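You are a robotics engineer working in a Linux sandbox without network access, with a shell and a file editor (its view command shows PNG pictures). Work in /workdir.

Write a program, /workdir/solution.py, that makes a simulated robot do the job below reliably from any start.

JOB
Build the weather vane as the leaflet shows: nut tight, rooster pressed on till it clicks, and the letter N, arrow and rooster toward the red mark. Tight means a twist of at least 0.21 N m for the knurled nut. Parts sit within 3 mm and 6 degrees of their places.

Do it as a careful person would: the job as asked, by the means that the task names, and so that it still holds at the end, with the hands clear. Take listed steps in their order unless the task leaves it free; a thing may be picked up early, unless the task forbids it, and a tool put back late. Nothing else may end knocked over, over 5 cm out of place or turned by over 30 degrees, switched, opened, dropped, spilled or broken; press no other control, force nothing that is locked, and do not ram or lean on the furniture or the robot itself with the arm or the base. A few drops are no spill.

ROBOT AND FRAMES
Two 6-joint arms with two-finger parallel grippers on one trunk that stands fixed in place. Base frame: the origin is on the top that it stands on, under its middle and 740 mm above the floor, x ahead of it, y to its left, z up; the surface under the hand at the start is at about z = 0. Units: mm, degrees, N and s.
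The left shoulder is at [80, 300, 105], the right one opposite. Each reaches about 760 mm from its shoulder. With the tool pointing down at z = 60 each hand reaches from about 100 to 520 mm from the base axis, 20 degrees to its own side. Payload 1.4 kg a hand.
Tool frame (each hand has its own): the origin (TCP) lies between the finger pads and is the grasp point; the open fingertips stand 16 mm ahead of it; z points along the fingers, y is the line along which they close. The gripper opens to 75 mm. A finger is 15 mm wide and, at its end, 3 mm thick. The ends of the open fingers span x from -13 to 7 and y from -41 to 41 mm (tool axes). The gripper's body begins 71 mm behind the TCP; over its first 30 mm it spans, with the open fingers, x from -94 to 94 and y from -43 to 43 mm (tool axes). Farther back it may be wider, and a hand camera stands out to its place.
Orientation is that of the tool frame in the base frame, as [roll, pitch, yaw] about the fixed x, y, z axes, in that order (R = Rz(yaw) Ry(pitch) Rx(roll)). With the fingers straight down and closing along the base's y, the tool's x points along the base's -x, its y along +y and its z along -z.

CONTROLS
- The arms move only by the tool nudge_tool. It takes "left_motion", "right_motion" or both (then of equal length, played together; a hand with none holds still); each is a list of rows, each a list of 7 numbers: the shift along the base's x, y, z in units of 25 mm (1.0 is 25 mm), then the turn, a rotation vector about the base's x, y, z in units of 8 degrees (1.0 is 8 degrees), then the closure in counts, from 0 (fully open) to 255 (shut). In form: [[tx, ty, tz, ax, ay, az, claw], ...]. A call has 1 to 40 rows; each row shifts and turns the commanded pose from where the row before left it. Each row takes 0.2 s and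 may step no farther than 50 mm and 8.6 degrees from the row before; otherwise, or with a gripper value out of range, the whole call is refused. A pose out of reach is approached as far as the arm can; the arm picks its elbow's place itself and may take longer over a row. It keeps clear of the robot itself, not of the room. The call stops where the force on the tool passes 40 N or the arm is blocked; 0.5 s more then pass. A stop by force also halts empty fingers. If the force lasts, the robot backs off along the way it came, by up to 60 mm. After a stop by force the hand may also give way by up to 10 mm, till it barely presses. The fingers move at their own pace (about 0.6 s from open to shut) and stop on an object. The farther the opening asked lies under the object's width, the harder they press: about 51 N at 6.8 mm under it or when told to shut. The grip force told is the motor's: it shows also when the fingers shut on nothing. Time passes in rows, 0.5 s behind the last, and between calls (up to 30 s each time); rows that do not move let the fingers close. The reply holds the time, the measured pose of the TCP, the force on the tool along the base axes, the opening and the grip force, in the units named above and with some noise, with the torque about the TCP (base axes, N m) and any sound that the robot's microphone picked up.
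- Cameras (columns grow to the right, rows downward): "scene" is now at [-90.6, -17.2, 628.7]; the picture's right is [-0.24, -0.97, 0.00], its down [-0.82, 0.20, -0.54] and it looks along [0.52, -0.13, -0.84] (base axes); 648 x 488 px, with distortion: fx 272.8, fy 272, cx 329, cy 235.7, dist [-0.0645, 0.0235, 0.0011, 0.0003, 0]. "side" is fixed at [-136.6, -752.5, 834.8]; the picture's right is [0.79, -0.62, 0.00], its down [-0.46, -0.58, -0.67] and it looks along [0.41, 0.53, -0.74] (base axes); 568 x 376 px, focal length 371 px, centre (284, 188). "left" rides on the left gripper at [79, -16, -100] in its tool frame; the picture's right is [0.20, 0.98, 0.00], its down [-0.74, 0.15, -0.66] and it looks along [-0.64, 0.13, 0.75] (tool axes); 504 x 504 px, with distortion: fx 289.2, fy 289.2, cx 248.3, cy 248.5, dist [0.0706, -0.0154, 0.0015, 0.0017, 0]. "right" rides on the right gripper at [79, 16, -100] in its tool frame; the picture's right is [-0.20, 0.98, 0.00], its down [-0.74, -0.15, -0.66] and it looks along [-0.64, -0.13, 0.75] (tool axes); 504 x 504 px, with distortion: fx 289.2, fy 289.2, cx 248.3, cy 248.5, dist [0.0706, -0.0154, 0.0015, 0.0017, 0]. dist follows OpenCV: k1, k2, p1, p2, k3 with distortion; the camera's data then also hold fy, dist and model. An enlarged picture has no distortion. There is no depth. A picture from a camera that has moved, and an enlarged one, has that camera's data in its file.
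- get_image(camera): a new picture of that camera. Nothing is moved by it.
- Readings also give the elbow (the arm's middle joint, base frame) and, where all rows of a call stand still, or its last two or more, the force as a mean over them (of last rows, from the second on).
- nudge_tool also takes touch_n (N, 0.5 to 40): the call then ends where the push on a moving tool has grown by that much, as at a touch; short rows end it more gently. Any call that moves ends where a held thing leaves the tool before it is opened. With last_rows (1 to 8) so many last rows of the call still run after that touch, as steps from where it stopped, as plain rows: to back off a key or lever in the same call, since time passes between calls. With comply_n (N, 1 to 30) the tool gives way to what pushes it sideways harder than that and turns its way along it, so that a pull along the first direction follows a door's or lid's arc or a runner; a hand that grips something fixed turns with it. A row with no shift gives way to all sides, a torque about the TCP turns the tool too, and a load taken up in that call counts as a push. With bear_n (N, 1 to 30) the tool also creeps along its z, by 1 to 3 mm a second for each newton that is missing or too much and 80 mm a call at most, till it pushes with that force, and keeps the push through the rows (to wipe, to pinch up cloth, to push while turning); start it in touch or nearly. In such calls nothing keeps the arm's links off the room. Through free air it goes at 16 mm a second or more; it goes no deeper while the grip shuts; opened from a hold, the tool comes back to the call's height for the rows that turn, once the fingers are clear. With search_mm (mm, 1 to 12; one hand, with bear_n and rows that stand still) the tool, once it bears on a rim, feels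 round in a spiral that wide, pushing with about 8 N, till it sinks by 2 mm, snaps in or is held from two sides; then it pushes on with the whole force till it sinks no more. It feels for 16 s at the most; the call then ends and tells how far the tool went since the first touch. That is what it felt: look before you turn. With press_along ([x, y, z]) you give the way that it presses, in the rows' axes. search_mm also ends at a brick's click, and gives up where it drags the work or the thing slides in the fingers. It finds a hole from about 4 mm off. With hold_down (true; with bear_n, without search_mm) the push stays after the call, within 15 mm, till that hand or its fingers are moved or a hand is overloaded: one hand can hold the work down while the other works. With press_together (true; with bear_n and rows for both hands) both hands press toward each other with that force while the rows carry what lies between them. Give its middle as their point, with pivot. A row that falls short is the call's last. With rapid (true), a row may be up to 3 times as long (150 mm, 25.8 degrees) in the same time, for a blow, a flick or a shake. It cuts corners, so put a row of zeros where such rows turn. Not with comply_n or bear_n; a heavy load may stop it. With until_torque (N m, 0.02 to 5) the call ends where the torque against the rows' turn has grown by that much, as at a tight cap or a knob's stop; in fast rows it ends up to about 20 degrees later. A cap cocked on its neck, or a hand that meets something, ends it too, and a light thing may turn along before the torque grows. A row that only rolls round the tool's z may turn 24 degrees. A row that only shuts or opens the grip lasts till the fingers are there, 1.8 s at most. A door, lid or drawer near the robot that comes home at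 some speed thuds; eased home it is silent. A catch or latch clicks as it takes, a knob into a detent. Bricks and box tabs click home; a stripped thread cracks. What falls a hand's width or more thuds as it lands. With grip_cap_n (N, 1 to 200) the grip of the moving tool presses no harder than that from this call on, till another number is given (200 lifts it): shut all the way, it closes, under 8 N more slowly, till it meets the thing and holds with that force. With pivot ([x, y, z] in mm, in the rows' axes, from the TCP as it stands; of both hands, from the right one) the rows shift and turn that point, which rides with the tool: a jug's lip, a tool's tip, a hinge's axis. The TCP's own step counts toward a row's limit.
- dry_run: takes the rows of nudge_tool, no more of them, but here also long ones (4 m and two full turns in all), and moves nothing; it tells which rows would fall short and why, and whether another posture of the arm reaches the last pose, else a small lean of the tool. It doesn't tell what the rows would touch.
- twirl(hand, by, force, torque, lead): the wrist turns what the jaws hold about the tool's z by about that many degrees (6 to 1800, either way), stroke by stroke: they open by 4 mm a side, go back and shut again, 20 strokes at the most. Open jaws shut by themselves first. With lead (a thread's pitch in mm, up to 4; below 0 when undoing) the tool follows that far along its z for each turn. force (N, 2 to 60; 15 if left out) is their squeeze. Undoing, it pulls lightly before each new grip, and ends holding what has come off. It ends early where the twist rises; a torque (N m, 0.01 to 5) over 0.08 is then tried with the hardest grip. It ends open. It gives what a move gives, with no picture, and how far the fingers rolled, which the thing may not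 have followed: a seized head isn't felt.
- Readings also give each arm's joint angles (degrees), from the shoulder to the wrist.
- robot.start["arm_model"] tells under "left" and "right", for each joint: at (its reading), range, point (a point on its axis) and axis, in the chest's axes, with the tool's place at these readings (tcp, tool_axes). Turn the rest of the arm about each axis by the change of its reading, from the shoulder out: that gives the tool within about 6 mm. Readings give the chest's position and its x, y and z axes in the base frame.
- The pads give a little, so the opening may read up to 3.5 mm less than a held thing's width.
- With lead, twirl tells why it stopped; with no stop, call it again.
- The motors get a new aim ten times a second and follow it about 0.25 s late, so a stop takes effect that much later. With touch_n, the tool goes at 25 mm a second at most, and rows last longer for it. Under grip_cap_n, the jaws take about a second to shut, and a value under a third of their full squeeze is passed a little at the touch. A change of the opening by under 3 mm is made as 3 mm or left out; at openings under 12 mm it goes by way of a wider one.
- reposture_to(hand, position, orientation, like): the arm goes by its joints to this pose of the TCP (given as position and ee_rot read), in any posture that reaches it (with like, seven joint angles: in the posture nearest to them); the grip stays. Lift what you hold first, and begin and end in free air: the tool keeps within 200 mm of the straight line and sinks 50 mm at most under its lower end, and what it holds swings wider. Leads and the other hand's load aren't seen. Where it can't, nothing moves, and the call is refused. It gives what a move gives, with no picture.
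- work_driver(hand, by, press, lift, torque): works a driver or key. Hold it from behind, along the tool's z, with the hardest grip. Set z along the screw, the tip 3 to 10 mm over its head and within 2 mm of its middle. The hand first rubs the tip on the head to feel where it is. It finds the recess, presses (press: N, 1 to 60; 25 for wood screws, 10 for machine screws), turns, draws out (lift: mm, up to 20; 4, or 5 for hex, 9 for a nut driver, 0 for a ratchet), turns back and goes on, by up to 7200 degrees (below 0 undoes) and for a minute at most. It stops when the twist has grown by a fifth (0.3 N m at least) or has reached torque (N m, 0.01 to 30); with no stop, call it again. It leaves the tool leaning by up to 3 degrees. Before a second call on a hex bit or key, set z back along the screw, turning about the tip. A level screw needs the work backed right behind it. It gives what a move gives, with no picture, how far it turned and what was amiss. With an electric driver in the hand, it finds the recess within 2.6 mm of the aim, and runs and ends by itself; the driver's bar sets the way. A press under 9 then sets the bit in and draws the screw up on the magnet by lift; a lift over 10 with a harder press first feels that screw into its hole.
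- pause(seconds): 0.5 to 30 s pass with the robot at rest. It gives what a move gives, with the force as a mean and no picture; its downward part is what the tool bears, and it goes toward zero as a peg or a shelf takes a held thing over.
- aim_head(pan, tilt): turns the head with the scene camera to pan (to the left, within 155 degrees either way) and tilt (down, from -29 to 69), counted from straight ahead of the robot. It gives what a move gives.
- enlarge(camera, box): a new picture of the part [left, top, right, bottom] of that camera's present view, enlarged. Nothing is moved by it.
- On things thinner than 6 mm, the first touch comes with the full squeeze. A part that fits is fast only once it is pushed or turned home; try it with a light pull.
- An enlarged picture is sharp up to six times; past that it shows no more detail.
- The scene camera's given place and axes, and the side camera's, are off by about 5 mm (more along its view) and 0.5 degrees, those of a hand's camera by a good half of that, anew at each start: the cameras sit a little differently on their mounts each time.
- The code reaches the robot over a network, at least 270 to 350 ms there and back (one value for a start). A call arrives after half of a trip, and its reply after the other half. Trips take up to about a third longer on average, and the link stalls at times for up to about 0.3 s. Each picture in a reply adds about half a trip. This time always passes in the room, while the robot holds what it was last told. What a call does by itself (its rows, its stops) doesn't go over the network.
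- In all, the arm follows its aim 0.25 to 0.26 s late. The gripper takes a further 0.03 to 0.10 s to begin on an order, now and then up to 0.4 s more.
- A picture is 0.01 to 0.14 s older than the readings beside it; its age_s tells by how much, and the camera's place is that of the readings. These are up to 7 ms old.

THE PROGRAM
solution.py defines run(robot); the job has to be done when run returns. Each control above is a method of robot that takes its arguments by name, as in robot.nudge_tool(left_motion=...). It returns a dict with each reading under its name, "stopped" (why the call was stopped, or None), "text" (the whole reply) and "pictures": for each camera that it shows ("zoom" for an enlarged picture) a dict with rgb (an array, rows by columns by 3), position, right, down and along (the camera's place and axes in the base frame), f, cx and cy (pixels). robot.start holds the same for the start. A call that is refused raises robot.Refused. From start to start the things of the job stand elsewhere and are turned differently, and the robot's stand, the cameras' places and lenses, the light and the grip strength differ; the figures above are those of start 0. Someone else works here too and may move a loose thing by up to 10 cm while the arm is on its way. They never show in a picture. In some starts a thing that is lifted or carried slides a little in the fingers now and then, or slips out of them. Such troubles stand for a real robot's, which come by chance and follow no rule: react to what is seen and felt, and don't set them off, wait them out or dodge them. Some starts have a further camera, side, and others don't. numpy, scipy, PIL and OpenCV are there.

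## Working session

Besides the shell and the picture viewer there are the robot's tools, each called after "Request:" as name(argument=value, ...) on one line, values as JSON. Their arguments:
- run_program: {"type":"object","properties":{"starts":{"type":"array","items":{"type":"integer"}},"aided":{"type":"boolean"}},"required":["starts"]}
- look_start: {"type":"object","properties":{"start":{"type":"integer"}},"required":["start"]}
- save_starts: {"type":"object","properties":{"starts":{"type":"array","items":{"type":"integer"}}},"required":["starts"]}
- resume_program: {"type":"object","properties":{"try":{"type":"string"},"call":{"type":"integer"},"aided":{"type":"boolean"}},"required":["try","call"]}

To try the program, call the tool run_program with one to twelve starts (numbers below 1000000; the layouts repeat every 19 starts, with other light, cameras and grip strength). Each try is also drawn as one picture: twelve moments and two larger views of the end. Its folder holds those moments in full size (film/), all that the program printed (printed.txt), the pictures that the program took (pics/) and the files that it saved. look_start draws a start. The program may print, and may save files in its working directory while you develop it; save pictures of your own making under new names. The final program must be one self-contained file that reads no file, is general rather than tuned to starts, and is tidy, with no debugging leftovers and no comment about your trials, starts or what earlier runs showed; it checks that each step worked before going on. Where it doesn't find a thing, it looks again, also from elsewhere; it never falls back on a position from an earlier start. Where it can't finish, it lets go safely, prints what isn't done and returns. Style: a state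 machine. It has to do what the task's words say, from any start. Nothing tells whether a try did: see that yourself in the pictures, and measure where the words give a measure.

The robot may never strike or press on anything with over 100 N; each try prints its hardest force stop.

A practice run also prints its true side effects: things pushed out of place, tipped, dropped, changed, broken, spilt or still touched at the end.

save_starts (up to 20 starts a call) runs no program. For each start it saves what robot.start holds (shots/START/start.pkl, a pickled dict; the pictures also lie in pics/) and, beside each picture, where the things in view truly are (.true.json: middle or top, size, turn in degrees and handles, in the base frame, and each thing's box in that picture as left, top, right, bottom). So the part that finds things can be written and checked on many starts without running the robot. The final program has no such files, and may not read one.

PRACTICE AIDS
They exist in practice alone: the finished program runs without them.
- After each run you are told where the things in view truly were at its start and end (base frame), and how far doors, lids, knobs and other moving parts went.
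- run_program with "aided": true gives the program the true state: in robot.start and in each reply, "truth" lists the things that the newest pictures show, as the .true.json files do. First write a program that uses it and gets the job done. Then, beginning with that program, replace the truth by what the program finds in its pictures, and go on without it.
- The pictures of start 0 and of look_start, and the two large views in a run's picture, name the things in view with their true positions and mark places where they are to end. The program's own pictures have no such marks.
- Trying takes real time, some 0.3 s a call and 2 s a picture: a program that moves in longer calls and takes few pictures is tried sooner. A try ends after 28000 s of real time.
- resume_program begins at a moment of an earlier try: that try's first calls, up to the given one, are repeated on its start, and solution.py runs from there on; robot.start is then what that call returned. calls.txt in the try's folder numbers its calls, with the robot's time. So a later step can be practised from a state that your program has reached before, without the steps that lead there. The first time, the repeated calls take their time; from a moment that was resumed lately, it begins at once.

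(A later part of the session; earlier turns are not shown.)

```bash
cd /workdir && cat src/s70_job.py src/s30_vision.py
```

```text
# ---------------------------------------------------------------- the job

DITHER = np.array([(0, 0), (0, 0), (1.5, 0), (-1.5, 0), (0, 1.5), (0, -1.5)])
MOST_TRIES = 14  # for one step of the leaflet; then the part is put away


class Job:
    """The state machine: each state does one step, checks it, and returns the next state."""

    def __init__(self, robot):
        self.rig, self.todo = Rig(robot), list(PARTS.values())
        self.home = self.survey  # where to go on after a setback
        self.tries, self.shunned, self.hitches = 0, [], 0
        self.leg = self.origin = self.cameras = self.spot = None
        for name, slot in SLOTS.items():
            self.rig.things[name].put(self.rig.things["holder"], slot, IN_SLOT, PARTS[name].entry)

    def run(self, state):
        while state:
            try:
                state = state()
            except (Trouble, self.rig.robot.Refused) as trouble:
                print(f"{state.__name__}: {trouble}")
                self.tries += 1
                state = None if state in (self.give_up, self.finish) else self.recover

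    @property
    def part(self):
        return self.todo[0]

    @property
    def thing(self):
        return self.rig.things[self.part.name]

    def goal(self):
        """The part's place; the arrow may go on at any heading."""
        part = self.part
        turns = {turn: abs(wrap(turn)) / 180 for turn in ANY_TURN} if part.name == "arrow" else dict.fromkeys(part.same, 0)
        return Berth(self.rig.things[part.host], part.seat, part.entry, turns, True)

    def way(self):
        return Way(self.rig, self.part, self.shunned)

    def seated(self):
        if self.thing.parent is not self.rig.things[self.part.host]:
            return False
        if self.part.name == "rooster":
            return self.rig.clicked
        off = inverse(self.part.seat) @ self.thing.relative()
        return norm(off[:2, 3]) < 3 and lean(off) < 6 and off[2, 3] < (6 if self.part.name == "nut" else 3)

    def wake(self):
        for arm in self.rig.arms.values():
            yaw = bearing_of(arm.read[:3, 3] - SHOULDER[arm.hand])
            raised = tool_pose((*arm.read[:2, 3] - 20 * rz(yaw)[:2, 0], 270), yaw, 35)
            self.rig.glide(arm, shift(z=20) @ arm.pose(), raised)
        return self.survey

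    def survey(self):
        search(self.rig, [self.rig.things[name] for name in PATTERNS])
        calibrate(self.rig)
        self.home = self.choose
        return self.choose

    def choose(self):
        """Decides what the part at hand needs next."""
        if self.tries > MOST_TRIES:
            return self.give_up
        if not self.thing.known():
            return self.find
        if self.seated():
            return {"nut": self.tighten, "rooster": self.point}.get(self.part.name, self.next_step)
        self.tries += 1
        if self.part.name == "rooster" and not isinstance(self.thing.parent, Arm):
            return self.offer_arrow
        return self.pick

    def find(self):
        """Looks for a lost part in the berths near where it was lost, and then all over the table."""
        rig, thing, holder = self.rig, self.thing, self.rig.things["holder"]
        leg = self.leg or Leg()
        cameras = [rig.cameras[leg.arm.hand]] if leg.arm else []
        berths = [(berth, turn) for berth, turn in ((leg.berth, leg.turn), (self.origin, 0))
                  if berth and berth.host and norm((berth.pose()[:3, 3] - self.spot)[:2]) < 30]
        if thing.parent is holder:
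            holder.lost, holder.hint = True, 1
            search(rig, [holder], cameras)
        for berth, turn in berths:
            berth.receive(thing, turn)
            if confirm(rig, thing, []):
                return self.choose
        hunt(rig, self.part, self.spot, cameras)
        return self.choose

    def offer_arrow(self):
        """Turns the arrow to where the rooster can best be brought to it."""
        arrow, least, best = self.rig.things["arrow"], np.inf, 0
        anchor, way = arrow.anchor, self.way()
        for turn in sorted(range(-180, 180, 15), key=abs):
            arrow.anchor, effort = anchor @ spin(turn), (turn != 0) * 0.5 + abs(turn) / 200
            if (cost := way.first_leg(self.goal(), least - effort).cost + effort) < least:
                least, best = cost, turn
        arrow.anchor = anchor
        swing(self.rig, heading_on_base(self.rig, arrow) + best, 3.5)
        return self.pick

    def pick(self):
        rig, thing = self.rig, self.thing
        self.spot, in_hand = thing.pose()[:3, 3], isinstance(thing.parent, Arm)
        self.origin = None if in_hand else Berth(thing.parent, thing.relative(), thing.entry, {0: 0})
        if not (leg := self.way().next_leg(self.goal())):
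            if thing.parent is None:
                return self.shove
            thing.lost = not in_hand
            raise Trouble(f"no hand can bring the {thing.name} to its place")
        self.leg = leg
        if not in_hand:
            park(rig, rig.other(leg.arm))
        reach_for(rig, thing, self.leg)
        take(rig, thing, self.leg)
        self.hitches = 0
        return self.carry

    def shove(self):
        """Pushes a part that no hand can take toward open ground, and looks for it there."""
        rig = self.rig
        if not (plan := plan_shove(rig, self.thing)):
            self.thing.forget()
            raise Trouble(f"no hand can get at the {self.part.name}")
        self.leg, push = plan
        arm = self.leg.arm
        park(rig, rig.other(arm))
        reach_for(rig, self.thing, self.leg)
        self.spot = self.thing.points().mean(0) + push
        self.thing.forget()
        rig.glide(arm, shift(*push) @ arm.pose(), mm=5, touch_n=20)
        rig.glide(arm, arm.pose() @ STANDOFF, mm=10)
        return self.choose

    def carry(self):
        """Takes the part over its berth or, where this hold does not serve for that, over a resting place."""
        rig, arm = self.rig, self.leg.arm
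        wanted = [self.leg.berth] if self.hitches < 2 and self.tries <= MOST_TRIES else []
        berths = itertools.chain(wanted, resting_places(rig, self.part), lying_places(rig, self.part))
        if self.hitches > 4 or not look_at_load(rig, arm) or not self.hitches and at_fingertips(self.leg):
            return self.put_down
        if not (leg := plan_placing(rig, self.leg, berths)):
            return self.put_down
        self.leg = leg
        park(rig, rig.other(arm))
        rig.travel(arm, goal_of(self.leg, self.leg.berth.entry + HOVER))
        if self.leg.berth.aloft:
            return self.choose
        self.cameras = watch(rig, self.leg) if self.leg.berth.host else [rig.cameras[arm.hand]]
        return self.insert if self.leg.berth.host else self.set_down

    def put_down(self):
        """A part that hangs askew, or that this hold takes nowhere, is put down where it is, to be taken anew."""
        self.shunned.append(self.leg)
        self.spot = self.thing.pose()[:3, 3]
        put_down(self.rig, self.leg.arm)
        return self.choose

    def set_down(self):
        look_at_load(self.rig, self.leg.arm)
        self.rig.settle(self.leg.arm, goal_of(self.leg, 6))
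        lower(self.rig, self.leg)
        return self.release

    def insert(self):
        """Lines the part up and lowers it until it is seen to have gone in."""
        rig, leg, berth = self.rig, self.leg, self.leg.berth
        rig.clicked = False
        for aside in near_side(leg) + DITHER:
            line_up(rig, leg, self.cameras, berth.entry + 4, aside)
            lower(rig, leg, aside)
            inspect(rig, leg, self.cameras)
            if rig.clicked or norm(offset(leg)[:2]) < 3.5 and offset(leg)[2] < berth.deep_enough(leg.hold):
                return self.click if berth.final and self.part.name == "rooster" else self.release
            rig.relax(leg.arm)
            lift_clear(rig, leg.arm, berth, 7)
        raise Trouble(f"the {self.part.name} does not go in")

    def click(self):
        press(self.rig, self.leg.arm)
        if not self.rig.clicked:
            raise Trouble("the rooster did not click")
        return self.release

    def release(self):
        self.spot = self.thing.pose()[:3, 3]
        let_go(self.rig, self.leg)
        return self.check

    def check(self):
        if not confirm(self.rig, self.thing, self.cameras):
            self.thing.forget()
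            raise Trouble(f"the {self.thing.name} is not where it was put")
        return self.choose

    def tighten(self):
        tighten(self.rig)
        return self.next_step

    def point(self):
        """Turns the arrow to the red mark, and makes sure that it stays there when the hands have left."""
        arrow = self.thing.parent
        self.thing.put(arrow, self.part.seat, np.full(6, 0.4), self.part.entry)
        swing(self.rig, 0, 1.8)
        self.finish()
        if not confirm(self.rig, arrow, []) or abs(heading_on_base(self.rig, arrow)) > 3.2:
            raise Trouble("the arrow does not point to the red mark")
        return self.next_step

    def next_step(self):
        self.todo.pop(0)
        self.tries, self.shunned, self.leg = 0, [], None
        return self.choose if self.todo else self.finish

    def finish(self):
        for arm in self.rig.arms.values():
            park(self.rig, arm)

    def recover(self):
        """Gets the arms out of any push, and goes on with what they still hold."""
        if self.tries > MOST_TRIES + 4:
            return self.give_up
        for arm in self.rig.arms.values():
            if arm.load and not arm.holding():
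                self.spot = arm.load.pose()[:3, 3]
                arm.load.forget()
                arm.load = None
            self.rig.relax(arm)
        if not self.leg:
            return self.home
        self.shunned.append(self.leg)
        self.hitches += 1
        if not self.leg.arm.load:
            return self.home
        if self.rig.clicked and self.part.name == "rooster":
            return self.release
        for berth in filter(None, (self.origin, self.leg.berth)):
            lift_clear(self.rig, self.leg.arm, berth)
        return self.carry

    def give_up(self):
        print("Not done:", ", ".join(part.name for part in self.todo))
        for arm in self.rig.arms.values():
            if arm.load:
                put_down(self.rig, arm)
        return self.finish


def run(robot):
    job = Job(robot)
    job.run(job.wake)
# ---------------------------------------------------------------- matching shapes to pictures

class View:
    """One picture, free of distortion, with the camera's pose as the robot gives it."""

    def __init__(self, picture):
        self.given = pose(np.array([picture[axis] for axis in ("right", "down", "along")]).T, picture["position"])
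        left, _, right = np.linalg.svd(self.given[:3, :3])
        self.given[:3, :3] = left @ right
        self.focal = np.array([picture["f"], picture.get("fy", picture["f"])])
        self.centre = np.array([picture["cx"], picture["cy"]]) - 0.5
        self.rgb = np.ascontiguousarray(picture["rgb"])
        self.size = np.array(self.rgb.shape[1::-1])
        self.valid = np.ones(self.rgb.shape[:2], np.uint8)
        if "dist" in picture:
            matrix = np.r_[np.c_[np.diag(self.focal), self.centre], [(0, 0, 1)]]
            maps = cv2.initUndistortRectifyMap(matrix, np.array(picture["dist"], float), None, matrix,
                                               tuple(self.size), cv2.CV_32FC1)
            self.rgb = cv2.remap(self.rgb, *maps, cv2.INTER_CUBIC, borderMode=cv2.BORDER_REPLICATE)
            self.valid = cv2.erode(cv2.remap(self.valid, *maps, cv2.INTER_NEAREST), np.ones((7, 7), np.uint8))
        self._slopes = {}

    def slopes(self, blur):
        """Gradients along columns and rows of the three colours, on a scale that favours dark tones."""
        if blur not in self._slopes:
            tone = cv2.GaussianBlur(np.log(self.rgb.astype(np.float32) + 40), (0, 0), blur)
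            self._slopes[blur] = [cv2.Sobel(tone, -1, *axis, ksize=3, scale=blur / 8) for axis in ((1, 0), (0, 1))]
        return self._slopes[blur]

    def responses(self, stride):
        """For twelve directions, how much each pixel (of every stride) looks like an edge across that direction."""
        if ("responses", stride) not in self._slopes:
            gx, gy = (slope[::stride, ::stride] for slope in self.slopes(1.0 if stride == 1 else 0.75 * stride))
            xx, xy, yy = dot(gx, gx), dot(gx, gy), dot(gy, gy)
            maps = []
            for c, s in rz(np.arange(12) * 15)[:, :2, 0].astype(np.float32):
                across = np.maximum(c * c * xx + 2 * c * s * xy + s * s * yy, 0)
                response = np.maximum(np.sqrt(across) - 1.5 * np.sqrt(np.maximum(xx + yy - across, 0)), 0)
                maps.append(response / (response + 0.06))
            self._slopes["responses", stride] = maps
        return self._slopes["responses", stride]

    def project(self, points):
        """Pixels of points given in the camera's frame."""
        return points[..., :2] / points[..., 2:] * self.focal + self.centre

    def ray(self, pixels):
        return np.concatenate([(pixels - self.centre) / self.focal, np.ones(np.shape(pixels)[:-1] + (1,))], -1)

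    def shows(self, pixels, border=3):
        inside = ((pixels > border) & (pixels < self.size - 1 - border)).all(-1)
        x, y = np.moveaxis(np.where(inside[..., None], pixels, 0).astype(int), -1, 0)
        return inside & (self.valid[y, x] > 0)


def sample(image, pixels):
    pixels = pixels.astype(np.float32)
    return cv2.remap(image, pixels[..., 0], pixels[..., 1], cv2.INTER_LINEAR)


class Edges:
    """The edges of one shape that a view should show; poses and faces are given in the camera's frame."""

    def __init__(self, view, shape, where, faces, most=500):
        self.view = view
        points, normals, colours, outer = shape.outline_from(inverse(where)[:3, 3])
        seen = carry(where, points)
        keep = np.flatnonzero(seen[:, 2] > 20)
        keep = keep[view.shows(view.project(seen[keep]))]
        if len(keep) > 2 * most:
            keep = np.random.default_rng(0).choice(keep, 2 * most, replace=False)
        keep = keep[~hidden(seen[keep], carry(where, shape.faces))][:most if len(keep) == 2 * most else None]
        count = len(keep)
        keep = keep[~hidden(seen[keep], faces)]
        self.unhidden = len(keep) / max(count, 1)
        self.points, self.colours, self.outer = points[keep], colours[keep], outer[keep]
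        self.pixels = view.project(seen[keep])
        self.normals = unit((normals[keep] @ where[:3, :3].T)[:, :2] / view.focal)
        self.scale = view.focal[0] / np.median(seen[keep, 2]) if len(keep) else 1.0  # pixels to the mm
        self.dark = self.outer & (self.colours == BLACK)

    def search(self, reach):
        """Finds, along each edge point's normal, where the picture has edges of that direction."""
        blur = 1.0 if reach < 9 else 1.5
        steps = np.arange(-np.ceil(reach) - 1, np.ceil(reach) + 2)
        line = self.pixels[:, None] + self.normals[:, None] * steps[:, None]
        tangent = self.normals[:, None, ::-1] * (1, -1)
        gx, gy = (sum(sample(slope, line + k * tangent) for k in (-1.5, 0, 1.5)) / 3 for slope in self.view.slopes(blur))
        nx, ny = self.normals.T[:, :, None, None]
        rise = gx * nx + gy * ny
        across, along = norm(rise), norm(gx * ny - gy * nx)
        before, here, after = across[:, :-2], across[:, 1:-1], across[:, 2:]
        peak = (here >= before) & (here > after) & (here > 2 * along[:, 1:-1])
        self.strength = peak * here ** 3 / (here ** 3 + 0.022 ** 3) * (0.5 + here / (here + 0.15))
        self.strength[self.dark[:, None] & (rise[:, 1:-1].sum(-1) < 0)] *= 0.3
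        self.offsets = steps[1:-1] + peak * 0.5 * (after - before) / np.maximum(2 * here - before - after, 1e-9)

    def pull(self, where, spread):
        """For the shape at this pose: each point's miss in pixels, its weight, and its slopes for a small motion."""
        seen = carry(where, self.points)
        at = dot(self.view.project(seen) - self.pixels, self.normals)
        misses = self.offsets - at[:, None]
        votes = self.strength * np.exp(-0.5 * (misses / spread) ** 2)
        total = votes.sum(1)
        lateral = self.normals * self.view.focal / seen[:, 2:]
        slope = np.c_[lateral, -dot(lateral, seen[:, :2]) / seen[:, 2]]
        return (dot(votes, misses) / (total + 1e-12), total / (total + 0.3),
                np.c_[slope, np.cross(seen - where[:3, 3], slope) * DEG])

    def support(self, where):
        """The share of edge points that have an edge of the picture right at them; inner edges count for less."""
        at = dot(self.view.project(carry(where, self.points)) - self.pixels, self.normals)
        close = np.abs(self.offsets - at[:, None]) < max(1.2, 0.4 * self.scale)
        return float(np.average((self.strength * close).max(1) > 0.25, weights=np.where(self.outer, 1, 0.3)))


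def best_shift(view, edges, reach):
    """The shift in pixels, up to reach, that lays the edges best on those of the picture, and its score."""
    if len(edges.pixels) < 10:
        return np.zeros(2), 0.0
    stride = int(np.clip(reach / 15, 1, 4))
    span = int(reach / stride) + 1
    bins = np.round(np.arctan2(edges.normals[:, 1], edges.normals[:, 0]) / DEG / 15).astype(int) % 12
    score = np.zeros((2 * span + 1, 2 * span + 1), np.float32)
    for k in np.unique(bins):
        response = np.pad(view.responses(stride)[k], span + 1)
        for x, y in np.round(edges.pixels[bins == k] / stride).astype(int) + 1:
            score += response[y:y + 2 * span + 1, x:x + 2 * span + 1]
    off = np.linspace(-1, 1, 2 * span + 1) ** 2
    score *= 1 - 0.1 * (off[:, None] + off)
    y, x = np.unravel_index(score.argmax(), score.shape)
    return (np.array([x, y]) - span) * float(stride), float(score.max()) / (len(edges.pixels) + 10)


def model_noise(where):
    """Covariance of the errors that remain when a shape fits a picture, for its pose in the camera's frame."""
    noise = np.diag(np.square([0.12, 0.12, 0.12, 0.15, 0.15, 0.15]))
    noise[:3, :3] += np.outer(where[:3, 3], where[:3, 3]) * 0.004 ** 2
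    return noise


class Match:
    """A shape laid on a picture's edges, given its expected pose in the camera's frame and that pose's covariance.

    The result is the pose, the share of edges found, and what the picture tells (information and pull) about it.
    """

    def __init__(self, view, shape, expected, covariance, faces, worth=25):
        self.view, self.shape, self.expected, self.covariance, self.faces = view, shape, expected, covariance, faces
        self.worth, self.prior = worth, np.linalg.inv(covariance)
        self.pose, self.found, self.count = expected, 0.0, 0
        self.information, self.pull = np.zeros((6, 6)), np.zeros(6)
        edges = Edges(view, shape, expected, faces)
        self.unhidden = edges.unhidden
        if len(edges.points) < 10:
            return
        results = [self.refine(*start) for start in self.starts(edges)]
        most = max(result[3] for result in results)
        best = max(results, key=lambda result: result[0] * min(result[3] / (0.85 * most + 1), 1))
        _, self.pose, self.found, self.count, self.information, self.pull = best

    def credit(self):
        """The share of edges found, less something for a pose that is far from the expected one."""
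        off = difference(self.pose, self.expected)
        return self.found - np.clip(0.006 * (off @ self.prior @ off - 16), 0, 0.25)

    def distance(self, covariance):
        """By how many standard deviations what was seen differs from the expected pose, were this its covariance."""
        drive = self.pull + self.information @ difference(self.pose, self.expected)
        step = np.linalg.solve(self.information + np.linalg.inv(covariance), drive)
        free = np.linalg.solve(self.information + self.prior, drive)
        return float(np.sqrt(max(drive @ (free - step) + free @ self.prior @ free, 0)))

    def starts(self, edges):
        """Poses to begin from, each with the search distance that it needs."""
        arms = carry(self.expected, edges.points) - self.expected[:3, 3]
        middle = arms.mean(0)
        sight = unit(middle + self.expected[:3, 3])
        across = np.linalg.svd(sight[None])[2][1:]
        motion = np.c_[across, np.cross(middle, across) * DEG]
        spread = motion @ self.covariance @ motion.T
        gain = self.covariance @ motion.T @ np.linalg.inv(spread + 0.1 * np.eye(2))
        rest = self.covariance - gain @ motion @ self.covariance
        depth = np.sqrt(sight @ rest[:3, :3] @ sight)
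        size = np.percentile(norm(arms - middle), 90)
        values, axes = np.linalg.eigh(rest[3:, 3:])
        sway = 0 if self.shape.round and abs(axes[:, 2] @ self.expected[:3, 2]) > 0.9 else np.sqrt(values[2]) * DEG * size
        reach = 3 * np.sqrt(np.linalg.eigvalsh(spread)[1])
        zoom = depth * size / norm(self.expected[:3, 3])
        if max(reach, 3 * sway) < 2.5:
            return [(self.expected, 2.5)]
        count = int(min(2.5 * sway / max(2, size / 25), 12))
        trials = []
        for share in np.linspace(-2.5, 2.5, 2 * count + 1) if count else [0]:
            guess = moved(self.expected, rest[:, 3:] @ axes[:, 2] / np.sqrt(values[2]) * share)
            pixels, score = best_shift(self.view, Edges(self.view, self.shape, guess, self.faces, 200),
                                       min(max(reach, 2) * edges.scale, 200))
            pixel = self.view.project(middle + self.expected[:3, 3])
            step = (self.view.ray(pixel + pixels) - self.view.ray(pixel)) * (middle + self.expected[:3, 3])[2]
            trials.append((score * (1 - 0.01 * share ** 2), moved(guess, gain @ across @ step)))
        trials.sort(key=lambda trial: -trial[0])
        reach = float(np.clip(2 + 2 * zoom + min(sway, 1.5), 2.5, 8))
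        return [(where, reach) for _, where in trials[:2] + [(0, self.expected)]]

    def refine(self, where, reach):
        found, total, drive = 0.0, np.zeros((6, 6)), np.zeros(6)
        for reach in (reach, (reach + 1) / 2, 1.2):
            edges = Edges(self.view, self.shape, where, self.faces)
            if len(edges.points) < 10:
                return -1.0, where, 0.0, 0, total, drive
            pixels = float(np.clip(reach * edges.scale, 3, 40))
            edges.search(pixels)
            for share in (0.6, 0.45, 0.45, 0.3, 0.3, 0.2, 0.2):
                miss, weight, slope = edges.pull(where, max(pixels * share, 0.8))
                weight = weight * min(1, self.worth / (weight.sum() + 1e-9)) / np.hypot(0.4, 0.12 * edges.scale) ** 2
                total, drive = slope.T @ (slope * weight[:, None]), slope.T @ (weight * miss)
                # Blur and glare make a thing look stouter or slimmer all round, which says nothing about its distance.
                link, stout = slope.T @ (weight * edges.outer), weight @ edges.outer + np.hypot(0.4, 0.1 * edges.scale) ** -2
                total, drive = total - np.outer(link, link) / stout, drive - link * ((weight * miss) @ edges.outer) / stout
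                step = np.linalg.solve(total + self.prior, drive + self.prior @ difference(self.expected, where))
                where, drive = moved(where, step), drive - total @ step
            found = edges.support(where)
        off = difference(where, self.expected)
        return found - 0.003 * off @ self.prior @ off, where, found, len(edges.points), total, drive
```

```bash
cd /workdir && cat src/s58_search.py && cat dev/harness.py && cat kl.sh
```

```text
# ---------------------------------------------------------------- looking at things and finding them

IN_SLOT = (0.6, 0.6, 0.5, 1.5, 1.5, 2)
TIPPY = {"arrow": np.array([0, 0, 1, 3, 3, 0])}  # on the table it may rest on its hub alone or sink onto its head
REACH = 680  # from a shoulder
OBSTACLES = ("can", "leaflet", "stand")
FOLDED, RAISED = (-25, 92, 70, 0, 0), (20, 45, 70, 0, 0)


def park(rig, arm, swing=40, posture=FOLDED):
    """Takes the arm up high at its own side."""
    options = np.array([(-SIDE[arm.hand] * (swing + more), *posture) for more in (0, 15, -15, 30, -30)], float)
    joints = options[np.argmax(np.minimum(rig.space(arm).clearance(options), 38))]
    if np.abs(arm.true_joints() - joints).max() > 8:
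        rig.travel(arm, forward(arm.hand, joints), None if arm.load else 75)


def look(rig, camera, doubts, around=None, margin=8, least=0.55):
    """One enlarged picture of some things, each with its doubt; returns those that were seen."""
    view = rig.picture(camera, np.vstack([thing.points() for thing in doubts]) if around is None else around, margin)
    return [thing for thing, doubt in doubts.items() if rig.observe(camera, view, thing, doubt, least)]


def facing(camera, point, yaw, tilt, distance, roll=0):
    """The tool pose at which the hand's camera has a point in good view."""
    where = tool_pose((0, 0, 0), yaw, tilt) @ spin(roll)
    return shift(*point - carry(where @ camera.seat(), unit((0, -0.3, 1)) * distance)) @ where


def bearing_of(vector):
    return np.arctan2(vector[1], vector[0]) / DEG


def go_to_see(rig, arm, points, options, costs, postures=()):
    """Takes a free hand's camera to the cheapest of the options (for facing) that shows the points, if any does."""
    camera = rig.cameras[arm.hand]
    poses = np.array([facing(camera, points.mean(0), *option) for option in options])
    joints = backward(arm.hand, poses)
    space, faces = rig.space(arm, 75, postures), rig.faces(arm)
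    best, least = None, np.inf
    for k in np.argsort(costs, kind="stable"):
        if costs[k] < least and joint_room(arm.hand, joints[k]) > 7 and space.clearance(joints[k])[0] > 30:
            eye = inverse(poses[k] @ camera.seat())
            cost = costs[k] + 4 * hidden(carry(eye, points), carry(eye, faces), 25).mean()
            if cost < least:
                best, least = poses[k], cost
    if best is not None:
        rig.travel(arm, best, 75)
        return camera


def views_of(rig, arm, points, *wishes):
    """Takes a hand's camera to views near the wished ones (yaw from straight out, tilt, distance), one after the other."""
    changes = np.vstack([grid((0, -20, 20, -45, 45), (0, -12, 12, -25, 25, 40), (0, 50, 110, 180), 0),
                         grid((-60, -30, 0, 30, 60), (0, 15, 30), (-60, 0, 60), (-100, 100))])
    for wish in wishes:
        options = changes + (*wish, 0) + (bearing_of(points.mean(0) - SHOULDER[arm.hand]), 0, 0, 0)
        if camera := go_to_see(rig, arm, points, options, norm(changes / (20, 12, 50, 30))):
            yield camera


def close_views(rig, points, *wishes):
    """Views of the points, first by the hand that is better placed for it."""
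    for arm in sorted(rig.arms.values(), key=lambda arm: abs(norm(points.mean(0) - SHOULDER[arm.hand]) - 370)):
        park(rig, rig.other(arm))
        yield from views_of(rig, arm, points, *wishes)


def view_from_above(rig, points):
    return itertools.islice(close_views(rig, points, (0, 10, 330), (0, -25, 300)), 1)


def head_on(rig, point):
    rig.note(rig.robot.aim_head(pan=float(bearing_of(point - rig.cameras["scene"].pose()[:3, 3])), tilt=45))
    return rig.cameras["scene"]


def all_views(rig, things):
    """Cameras on the table: the head's, with the arms at several places so that nothing stays behind them, and the hands'."""
    for aside in (None, (40, FOLDED), (15, RAISED), (85, FOLDED)):
        for arm in rig.arms.values() if aside else ():
            park(rig, arm, *aside)
        for pan in (-15, -60, 35):
            rig.note(rig.robot.aim_head(pan=pan, tilt=58))
            yield rig.cameras["scene"]
        for thing in things if aside else ():
            if thing.lost and thing.hint:
                thing.hint = 0
                yield from view_from_above(rig, thing.points())
    for shoulder, bearing, reach in itertools.product(SHOULDER.values(), (-80, -40, 0, 40, 80), (420, 220)):
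        yield from view_from_above(rig, shoulder * (1, 1, 0) + rz(bearing)[:, 0] * reach + circle(60, 20))


def scan(rig, camera, things):
    """Searches one wide picture for things that stand on the table; each find is checked in an enlarged picture."""
    view, eye = rig.picture(camera), camera.pose()
    maps = colour_maps(view, eye, uncovered(view, eye, rig.faces()))
    for thing in things:
        obstacle = thing.name in OBSTACLES
        more = [np.c_[carry(other.anchor, LOOKS[name][:, :3]), LOOKS[name][:, 3:]]
                for name, other in rig.things.items() if other.parent is thing and name in LOOKS]
        free = maps * uncovered(view, eye, rig.faces())
        for score, where in candidates(view, eye, free, PATTERNS[thing.name], np.inf if obstacle else REACH, more):
            if score > (0.7 if obstacle else 0.55):
                before = thing.anchor
                thing.put(None, where, ON_TABLE + TIPPY.get(thing.name, 0))
                least = 0.63 if thing.name in PARTS else 0.42 if more and score > 0.75 else 0.5
                if obstacle or look(rig, camera, {thing: None}, margin=25, least=least):
                    rig.belief.loosen(thing.name, (3, 3, 0.3, 0.1, 0.1, 0.7))
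                    break
                thing.anchor, thing.lost = before, True
            if not obstacle:
                thing.suspect(where, score)
        if not thing.lost and not obstacle:
            rig.fence.admit(thing.pose()[:3, 3])


def search(rig, things, first=()):
    """Looks for lost things, with the first cameras and then from ever more places; obstacles may well be absent."""
    for count, camera in enumerate(itertools.chain(first, all_views(rig, things))):
        scan(rig, camera, [thing for thing in things if thing.lost])
        missing = [thing.name for thing in things if thing.lost and (thing.name not in OBSTACLES or count < 5)]
        if not missing:
            return
    raise Trouble("nowhere to be seen: " + ", ".join(missing))


def redness(view, eye, faces, base):
    """How red a picture is where the mark of a base with this pose would be, beside its white letter."""
    points = carry(eye @ base, grid((44, 46), (-14, -12, 12, 14), 14).tolist() + [(x, 0, 14) for x in (70, 72, 74)])
    points = points[view.shows(view.project(points)) & ~hidden(points, faces)]
    if len(points) < 3:
        return np.nan
    red, green, blue = np.log(sample(view.rgb, view.project(points)[None])[0] + 8.0).T
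    return np.median(red - 2 * green + blue)


def calibrate(rig):
    """Learns the arms' errors by looking at the base from several sides, and makes sure on which side its red mark is."""
    base, north = rig.things["base"], 0
    for arm in rig.arms.values():
        mounted, seen = False, 0
        park(rig, rig.other(arm))
        for camera in views_of(rig, arm, carry(base.pose(), circle(40, 20)),
                               (0, 15, 260), (-55, 15, 230), (0, 45, 220), (55, 15, 230), (0, -10, 230)):
            mounted = mounted or rig.calibrate_camera(arm)
            view = rig.picture(camera, base.points(), 15 if seen else 50)
            if rig.observe(camera, view, base, least=0.5):
                seen += 1
                eye = inverse(camera.pose())
                here, there = (redness(view, eye, carry(eye, rig.faces()), base.pose() @ spin(turn)) for turn in (0, 180))
                north += np.nan_to_num(here - there)
        if seen < 2:
            raise Trouble(f"the {arm.hand} hand's camera did not find the base")
    if north < 0:
        base.pass_to(None, spin(180))


"""Logging, overlays and checkpoints for practice runs."""
from sim2 import *
import lib,sys,os,re
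class Proxy:
    def __init__(s,robot,n=0): s.r=robot;s.n=n;s.start=robot.start;s.Refused=robot.Refused;s.last=None;s.verbose=False;s.truth={}
    def __getattr__(s,name):
        def call(**kw):
            r=getattr(s.r,name)(**kw);s.n+=1
            for t in r.get('truth') or []: s.truth[TN.get(t['name'],t['name'])]=t
            if name=='nudge_tool':
                s.last=r;h='left' if 'left_motion' in kw else 'right';rows=np.array(kw[h+'_motion']);opt={k:v for k,v in kw.items() if 'motion' not in k}
                extra=r['text'].split('\n')
                extra=' | '.join(l for l in extra if not l.startswith(('left_','right_','t:','chest','head')) and 'joints allow' not in l)
                LOG('#%d t%.1f %s n%d d%s c%d %s -> p%s F%s M%s gap%.1f/%.0f %s'%(s.n,r['t'],h[0],len(rows),np.round(rows[:,:6].sum(0)*[25,25,25,8,8,8],1),rows[-1,6],opt or '',r[h+'_position'],r.get(h+'_mean force') or r[h+'_contact_force'],r[h+'_torque'],r[h+'_finger_gap'],r[h+'_finger_force'],extra))
            return r
        return call
def LOG(*a):
    with open('log.txt','a') as f: print(re.sub(' +',' ',' '.join(map(str,a))),file=f)
def overlay(view,shape,where,faces,col,im,k=1):
    e=Edges(view,shape,where,faces,1500)
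    for u in e.pixels:
        u=(u+0.5)*k-0.5;cv2.circle(im,(int(u[0]*16),int(u[1]*16)),7,col,-1,cv2.LINE_AA,4)
_M=lib.Match.__init__
CUR={'robot':None}
def _match(self,view,shape,expected,covariance,faces,*a,**k):
    t0=time.process_time();_M(self,view,shape,expected,covariance,faces,*a,**k)
    if CUR['robot'] is None: return
    name=next((n for n,s in SHAPES.items() if s is shape),'other');n=CUR['robot'].n
    if not hasattr(view,'im'): view.im=(255*(view.rgb[...,::-1]/255.)**0.75).astype(np.uint8)
    overlay(view,shape,self.pose,faces,(0,255,0) if self.found>0.55 else (0,0,255),view.im)
    os.makedirs('ov',exist_ok=True);cv2.imwrite('ov/%04d.jpg'%n,view.im,[1,90])
    if self.count:
        os.makedirs('m',exist_ok=True)
        if not os.path.exists('m/%04d.png'%n): cv2.imwrite('m/%04d.png'%n,view.rgb[...,::-1])
        near=faces[(faces[...,2].min(1)<expected[2,3]+150)].astype(np.float32)
        pickle.dump(dict(focal=view.focal,centre=view.centre,name=name,expected=expected,covariance=covariance,faces=near,pose=self.pose,found=self.found),open('m/%04d_%s.pkl'%(n,name),'wb'))
    if self.count: LOG('   @%d %-10s found %.2f n%d off%s sd%s cpu%.1f'%(n,name,self.found,self.count,np.round(difference(self.pose,expected),1),np.round(np.sqrt(np.diag(covariance)),1),time.process_time()-t0))
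lib.Match.__init__=_match
def begin(robot,n=0):
    p=CUR['robot']=Proxy(robot,n);return p
def checkpoint(rig,tag,**more):
    r=rig.robot;rig.robot=None
    pickle.dump((rig,r.n,more),open('ck_%s.pkl'%tag.replace(' ','_'),'wb'));rig.robot=r;LOG('== checkpoint',tag,'call',r.n);print('ck',tag,r.n,end='; ')
def restore(robot,path):
    rig,n,more=pickle.load(open(path,'rb'));rig.robot=begin(robot,n)
    for t in rig.things.values():
        t.shape=SHAPES[t.name]
        if not hasattr(t,'entry'): t.entry=PART[t.name].entry if t.parent else 0
    for a in rig.arms.values():
        if not hasattr(a,'aim'): a.aim=a.read
    return rig,more
def which_start():
    return int(os.path.basename(os.getcwd()).split('start')[1].split('_')[0])

def load_match(f):
    d=pickle.load(open(f,'rb'));rgb=cv2.imread(f[:f.rindex('/')+5]+'.png')[...,::-1]
    d['view']=View(dict(right=(1,0,0),down=(0,1,0),along=(0,0,1),position=(0,0,0),f=d['focal'][0],fy=d['focal'][1],cx=d['centre'][0]+.5,cy=d['centre'][1]+.5,rgb=rgb));d['file']=f
    return d


STATES='wake survey choose find offer_arrow pick shove carry put_down set_down insert click release check tighten point finish recover give_up inspect_all hand_over'.split()
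def _wrap(name):
    f=getattr(lib.Job,name)
    @functools.wraps(f)
    def g(self):
        r=self.rig.robot;part=self.todo[0].name if self.todo else '-'
        LOG('== %s %s call %d t%.0f real%.0f'%(name,part,r.n,r.last['t'] if r.last else 0,time.time()-T0))
        if name in('choose','tighten','point','recover','insert','finish'):
            self.rig.robot=None;pickle.dump((self,name,r.n),open('ck_%04d_%s_%s.pkl'%(r.n,name,part.replace(' ','')),'wb'));self.rig.robot=r
        try: nxt=f(self)
        except Exception as e:
            LOG('!! TROUBLE',name,part,'call',r.n,repr(e))
            if part in 'NSWE' and ('nowhere' in repr(e) or self.tries>12) and not any(a.load for a in self.rig.arms.values()):
                LOG('!! SKIP',part);print('SKIP',part);return self.next_step
            if 'nowhere' in repr(e) or self.tries>12: raise RuntimeError('abort: '+repr(e))
            raise
        hs=lambda:' '.join('%s %.1f'%(n,heading(inverse(self.rig.things['base'].pose())@self.rig.things[n].pose())) for n in('mast','cross','arrow') if self.rig.things[n].bearers()[0].name=='base')
        if name=='check': LOG('SEAT',part,difference(self.rig.things[part].relative(),self.leg.berth.seat),hs())
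        if name in('tighten','finish'): LOG('SEAT --',hs(),'base',self.rig.things['base'].pose()[:3,3].round(1),'%.1f'%heading(self.rig.things['base'].pose()))
        return nxt
    setattr(lib.Job,name,g)
T0=time.time()
for _n in STATES:
    if hasattr(lib.Job,_n): _wrap(_n)
def _log_fn(name,after):
    f=getattr(lib,name)
    def g(*a,**k):
        v=f(*a,**k);after(v,*a,**k);return v
    setattr(lib,name,g)
_log_fn('inspect',lambda v,rig,leg,c:LOG('OFF',leg.arm.load.name,difference(inverse(leg.berth.pose()@spin(leg.turn))@leg.arm.load.pose(),np.eye(4)),'grip',difference(leg.arm.load.relative()@leg.hold.tool,np.eye(4))))
def _plan(l):
  if not l.berth: return LOG('PLAN shove',l.arm.hand,l.hold.width)
  LOG('PLAN',l.hold.name,l.arm.hand,'tilt',tilt_of(l.hold),'w',l.hold.width,'cost %.1f'%l.cost,'turn',l.turn,'skew',l.side and l.side[1],'->',l.berth.host and l.berth.host.name,'final' if l.berth.final else 'aloft' if l.berth.aloft else 'rest',l.berth.place()[:3,3].round())
_log_fn('reach_for',lambda *a:None)
_rf=lib.reach_for
def _reach(rig,thing,leg): _plan(leg);return _rf(rig,thing,leg)
lib.reach_for=_reach
_log_fn('plan_placing',lambda v,*a:v and _plan(v))
_sb=lib.Site.best
def _best(s,r):
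    keep,CUR['robot']=CUR['robot'],None;v=_sb(s,r);CUR['robot']=keep
    if keep:
        view,eye,faces,_=s.sights[-1];im=view.rgb[...,::-1].copy();overlay(view,s.shape,eye@v[1],faces,(255,0,0),im);os.makedirs('ov',exist_ok=True);cv2.imwrite('ov/%04d.jpg'%keep.n,im)
        LOG('HUNT site call',keep.n,len(s.sights),s.spot.round(),'%.2f'%v[0],v[1][:3,3].round(),'up',v[1][2,:3],'yaw %.0f'%heading(v[1]))
    return v
lib.Site.best=_best
_log_fn('make_sure',lambda v,rig,part,w:LOG('HUNT sure',v,rig.things[part.name].pose()[:3,3].round(1),'up',rig.things[part.name].pose()[2,:3],'low %.1f'%rig.things[part.name].points()[:,2].min()))
_log_fn('look_at_load',lambda v,rig,arm:LOG('LOAD',v,rig.belief[arm.load.name]))
_log_fn('plan_strokes',lambda v,rig:LOG('PLAN strokes',v[0].hand,tilt_of(v[1]),v[2:]))
_log_fn('heading_on_base',lambda v,rig,t:LOG('HEADING %s %.1f'%(t.name,v),'call',rig.robot.n))
def _wl(name):
    f=getattr(lib.Wrench,name)
    def g(s,*a):
        v=f(s,*a);LOG('NUT',name,v,s.nut.relative()[:3,3],'Mz %.2f'%s.arm.torque[2]);return v
    setattr(lib.Wrench,name,g)
_wl('look');_wl('pull')
def devrun(robot,ck=None,only=None):
    if ck:
        job,name,n=pickle.load(open(ck,'rb'));job.rig.robot=begin(robot,n)
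        for t in job.rig.things.values(): t.shape=SHAPES[t.name]
        job.todo=[PARTS[p.name] for p in job.todo]
        for k,v in dict(tries=0,shunned=[],hitches=0,spot=None).items():
            if not hasattr(job,k): setattr(job,k,v)
        if not hasattr(job.rig,'random'): job.rig.random=np.random.default_rng(0)
        if not hasattr(job.rig,'clicked'): job.rig.clicked=False
        job.home=job.choose
    else: job,name=lib.Job(begin(robot)),'wake'
    if only: job.todo=[PARTS[n] for n in only]
    try: job.run(getattr(job,name))
    except Exception:
        import traceback;print(traceback.format_exc()[-1500:]);LOG(traceback.format_exc())
    print('base %.1f'%heading(job.rig.things['base'].pose()),'calls',job.rig.robot.n,'real %d'%(time.time()-T0))
#!/bin/bash
# usage: kl.sh RUN [from-call [to-call]] : log lines; without a range only the key lines
L=/workdir/runs/$1/log.txt
if [ -z "$2" ]; then grep -E '^(==|!!|PLAN|SEAT|NUT|HEADING|HUNT|DROP)' $L | grep -vE '^== (release|check|carry|choose|insert)' | cut -c1-150
else awk -v a=$2 -v b=${3:-99999} '{ if ($1 ~ /^[#@][0-9]+$/) n=substr($1,2)+0; if (n>=a && n<=b) print }' $L | cut -c1-${4:-210}; fi
```

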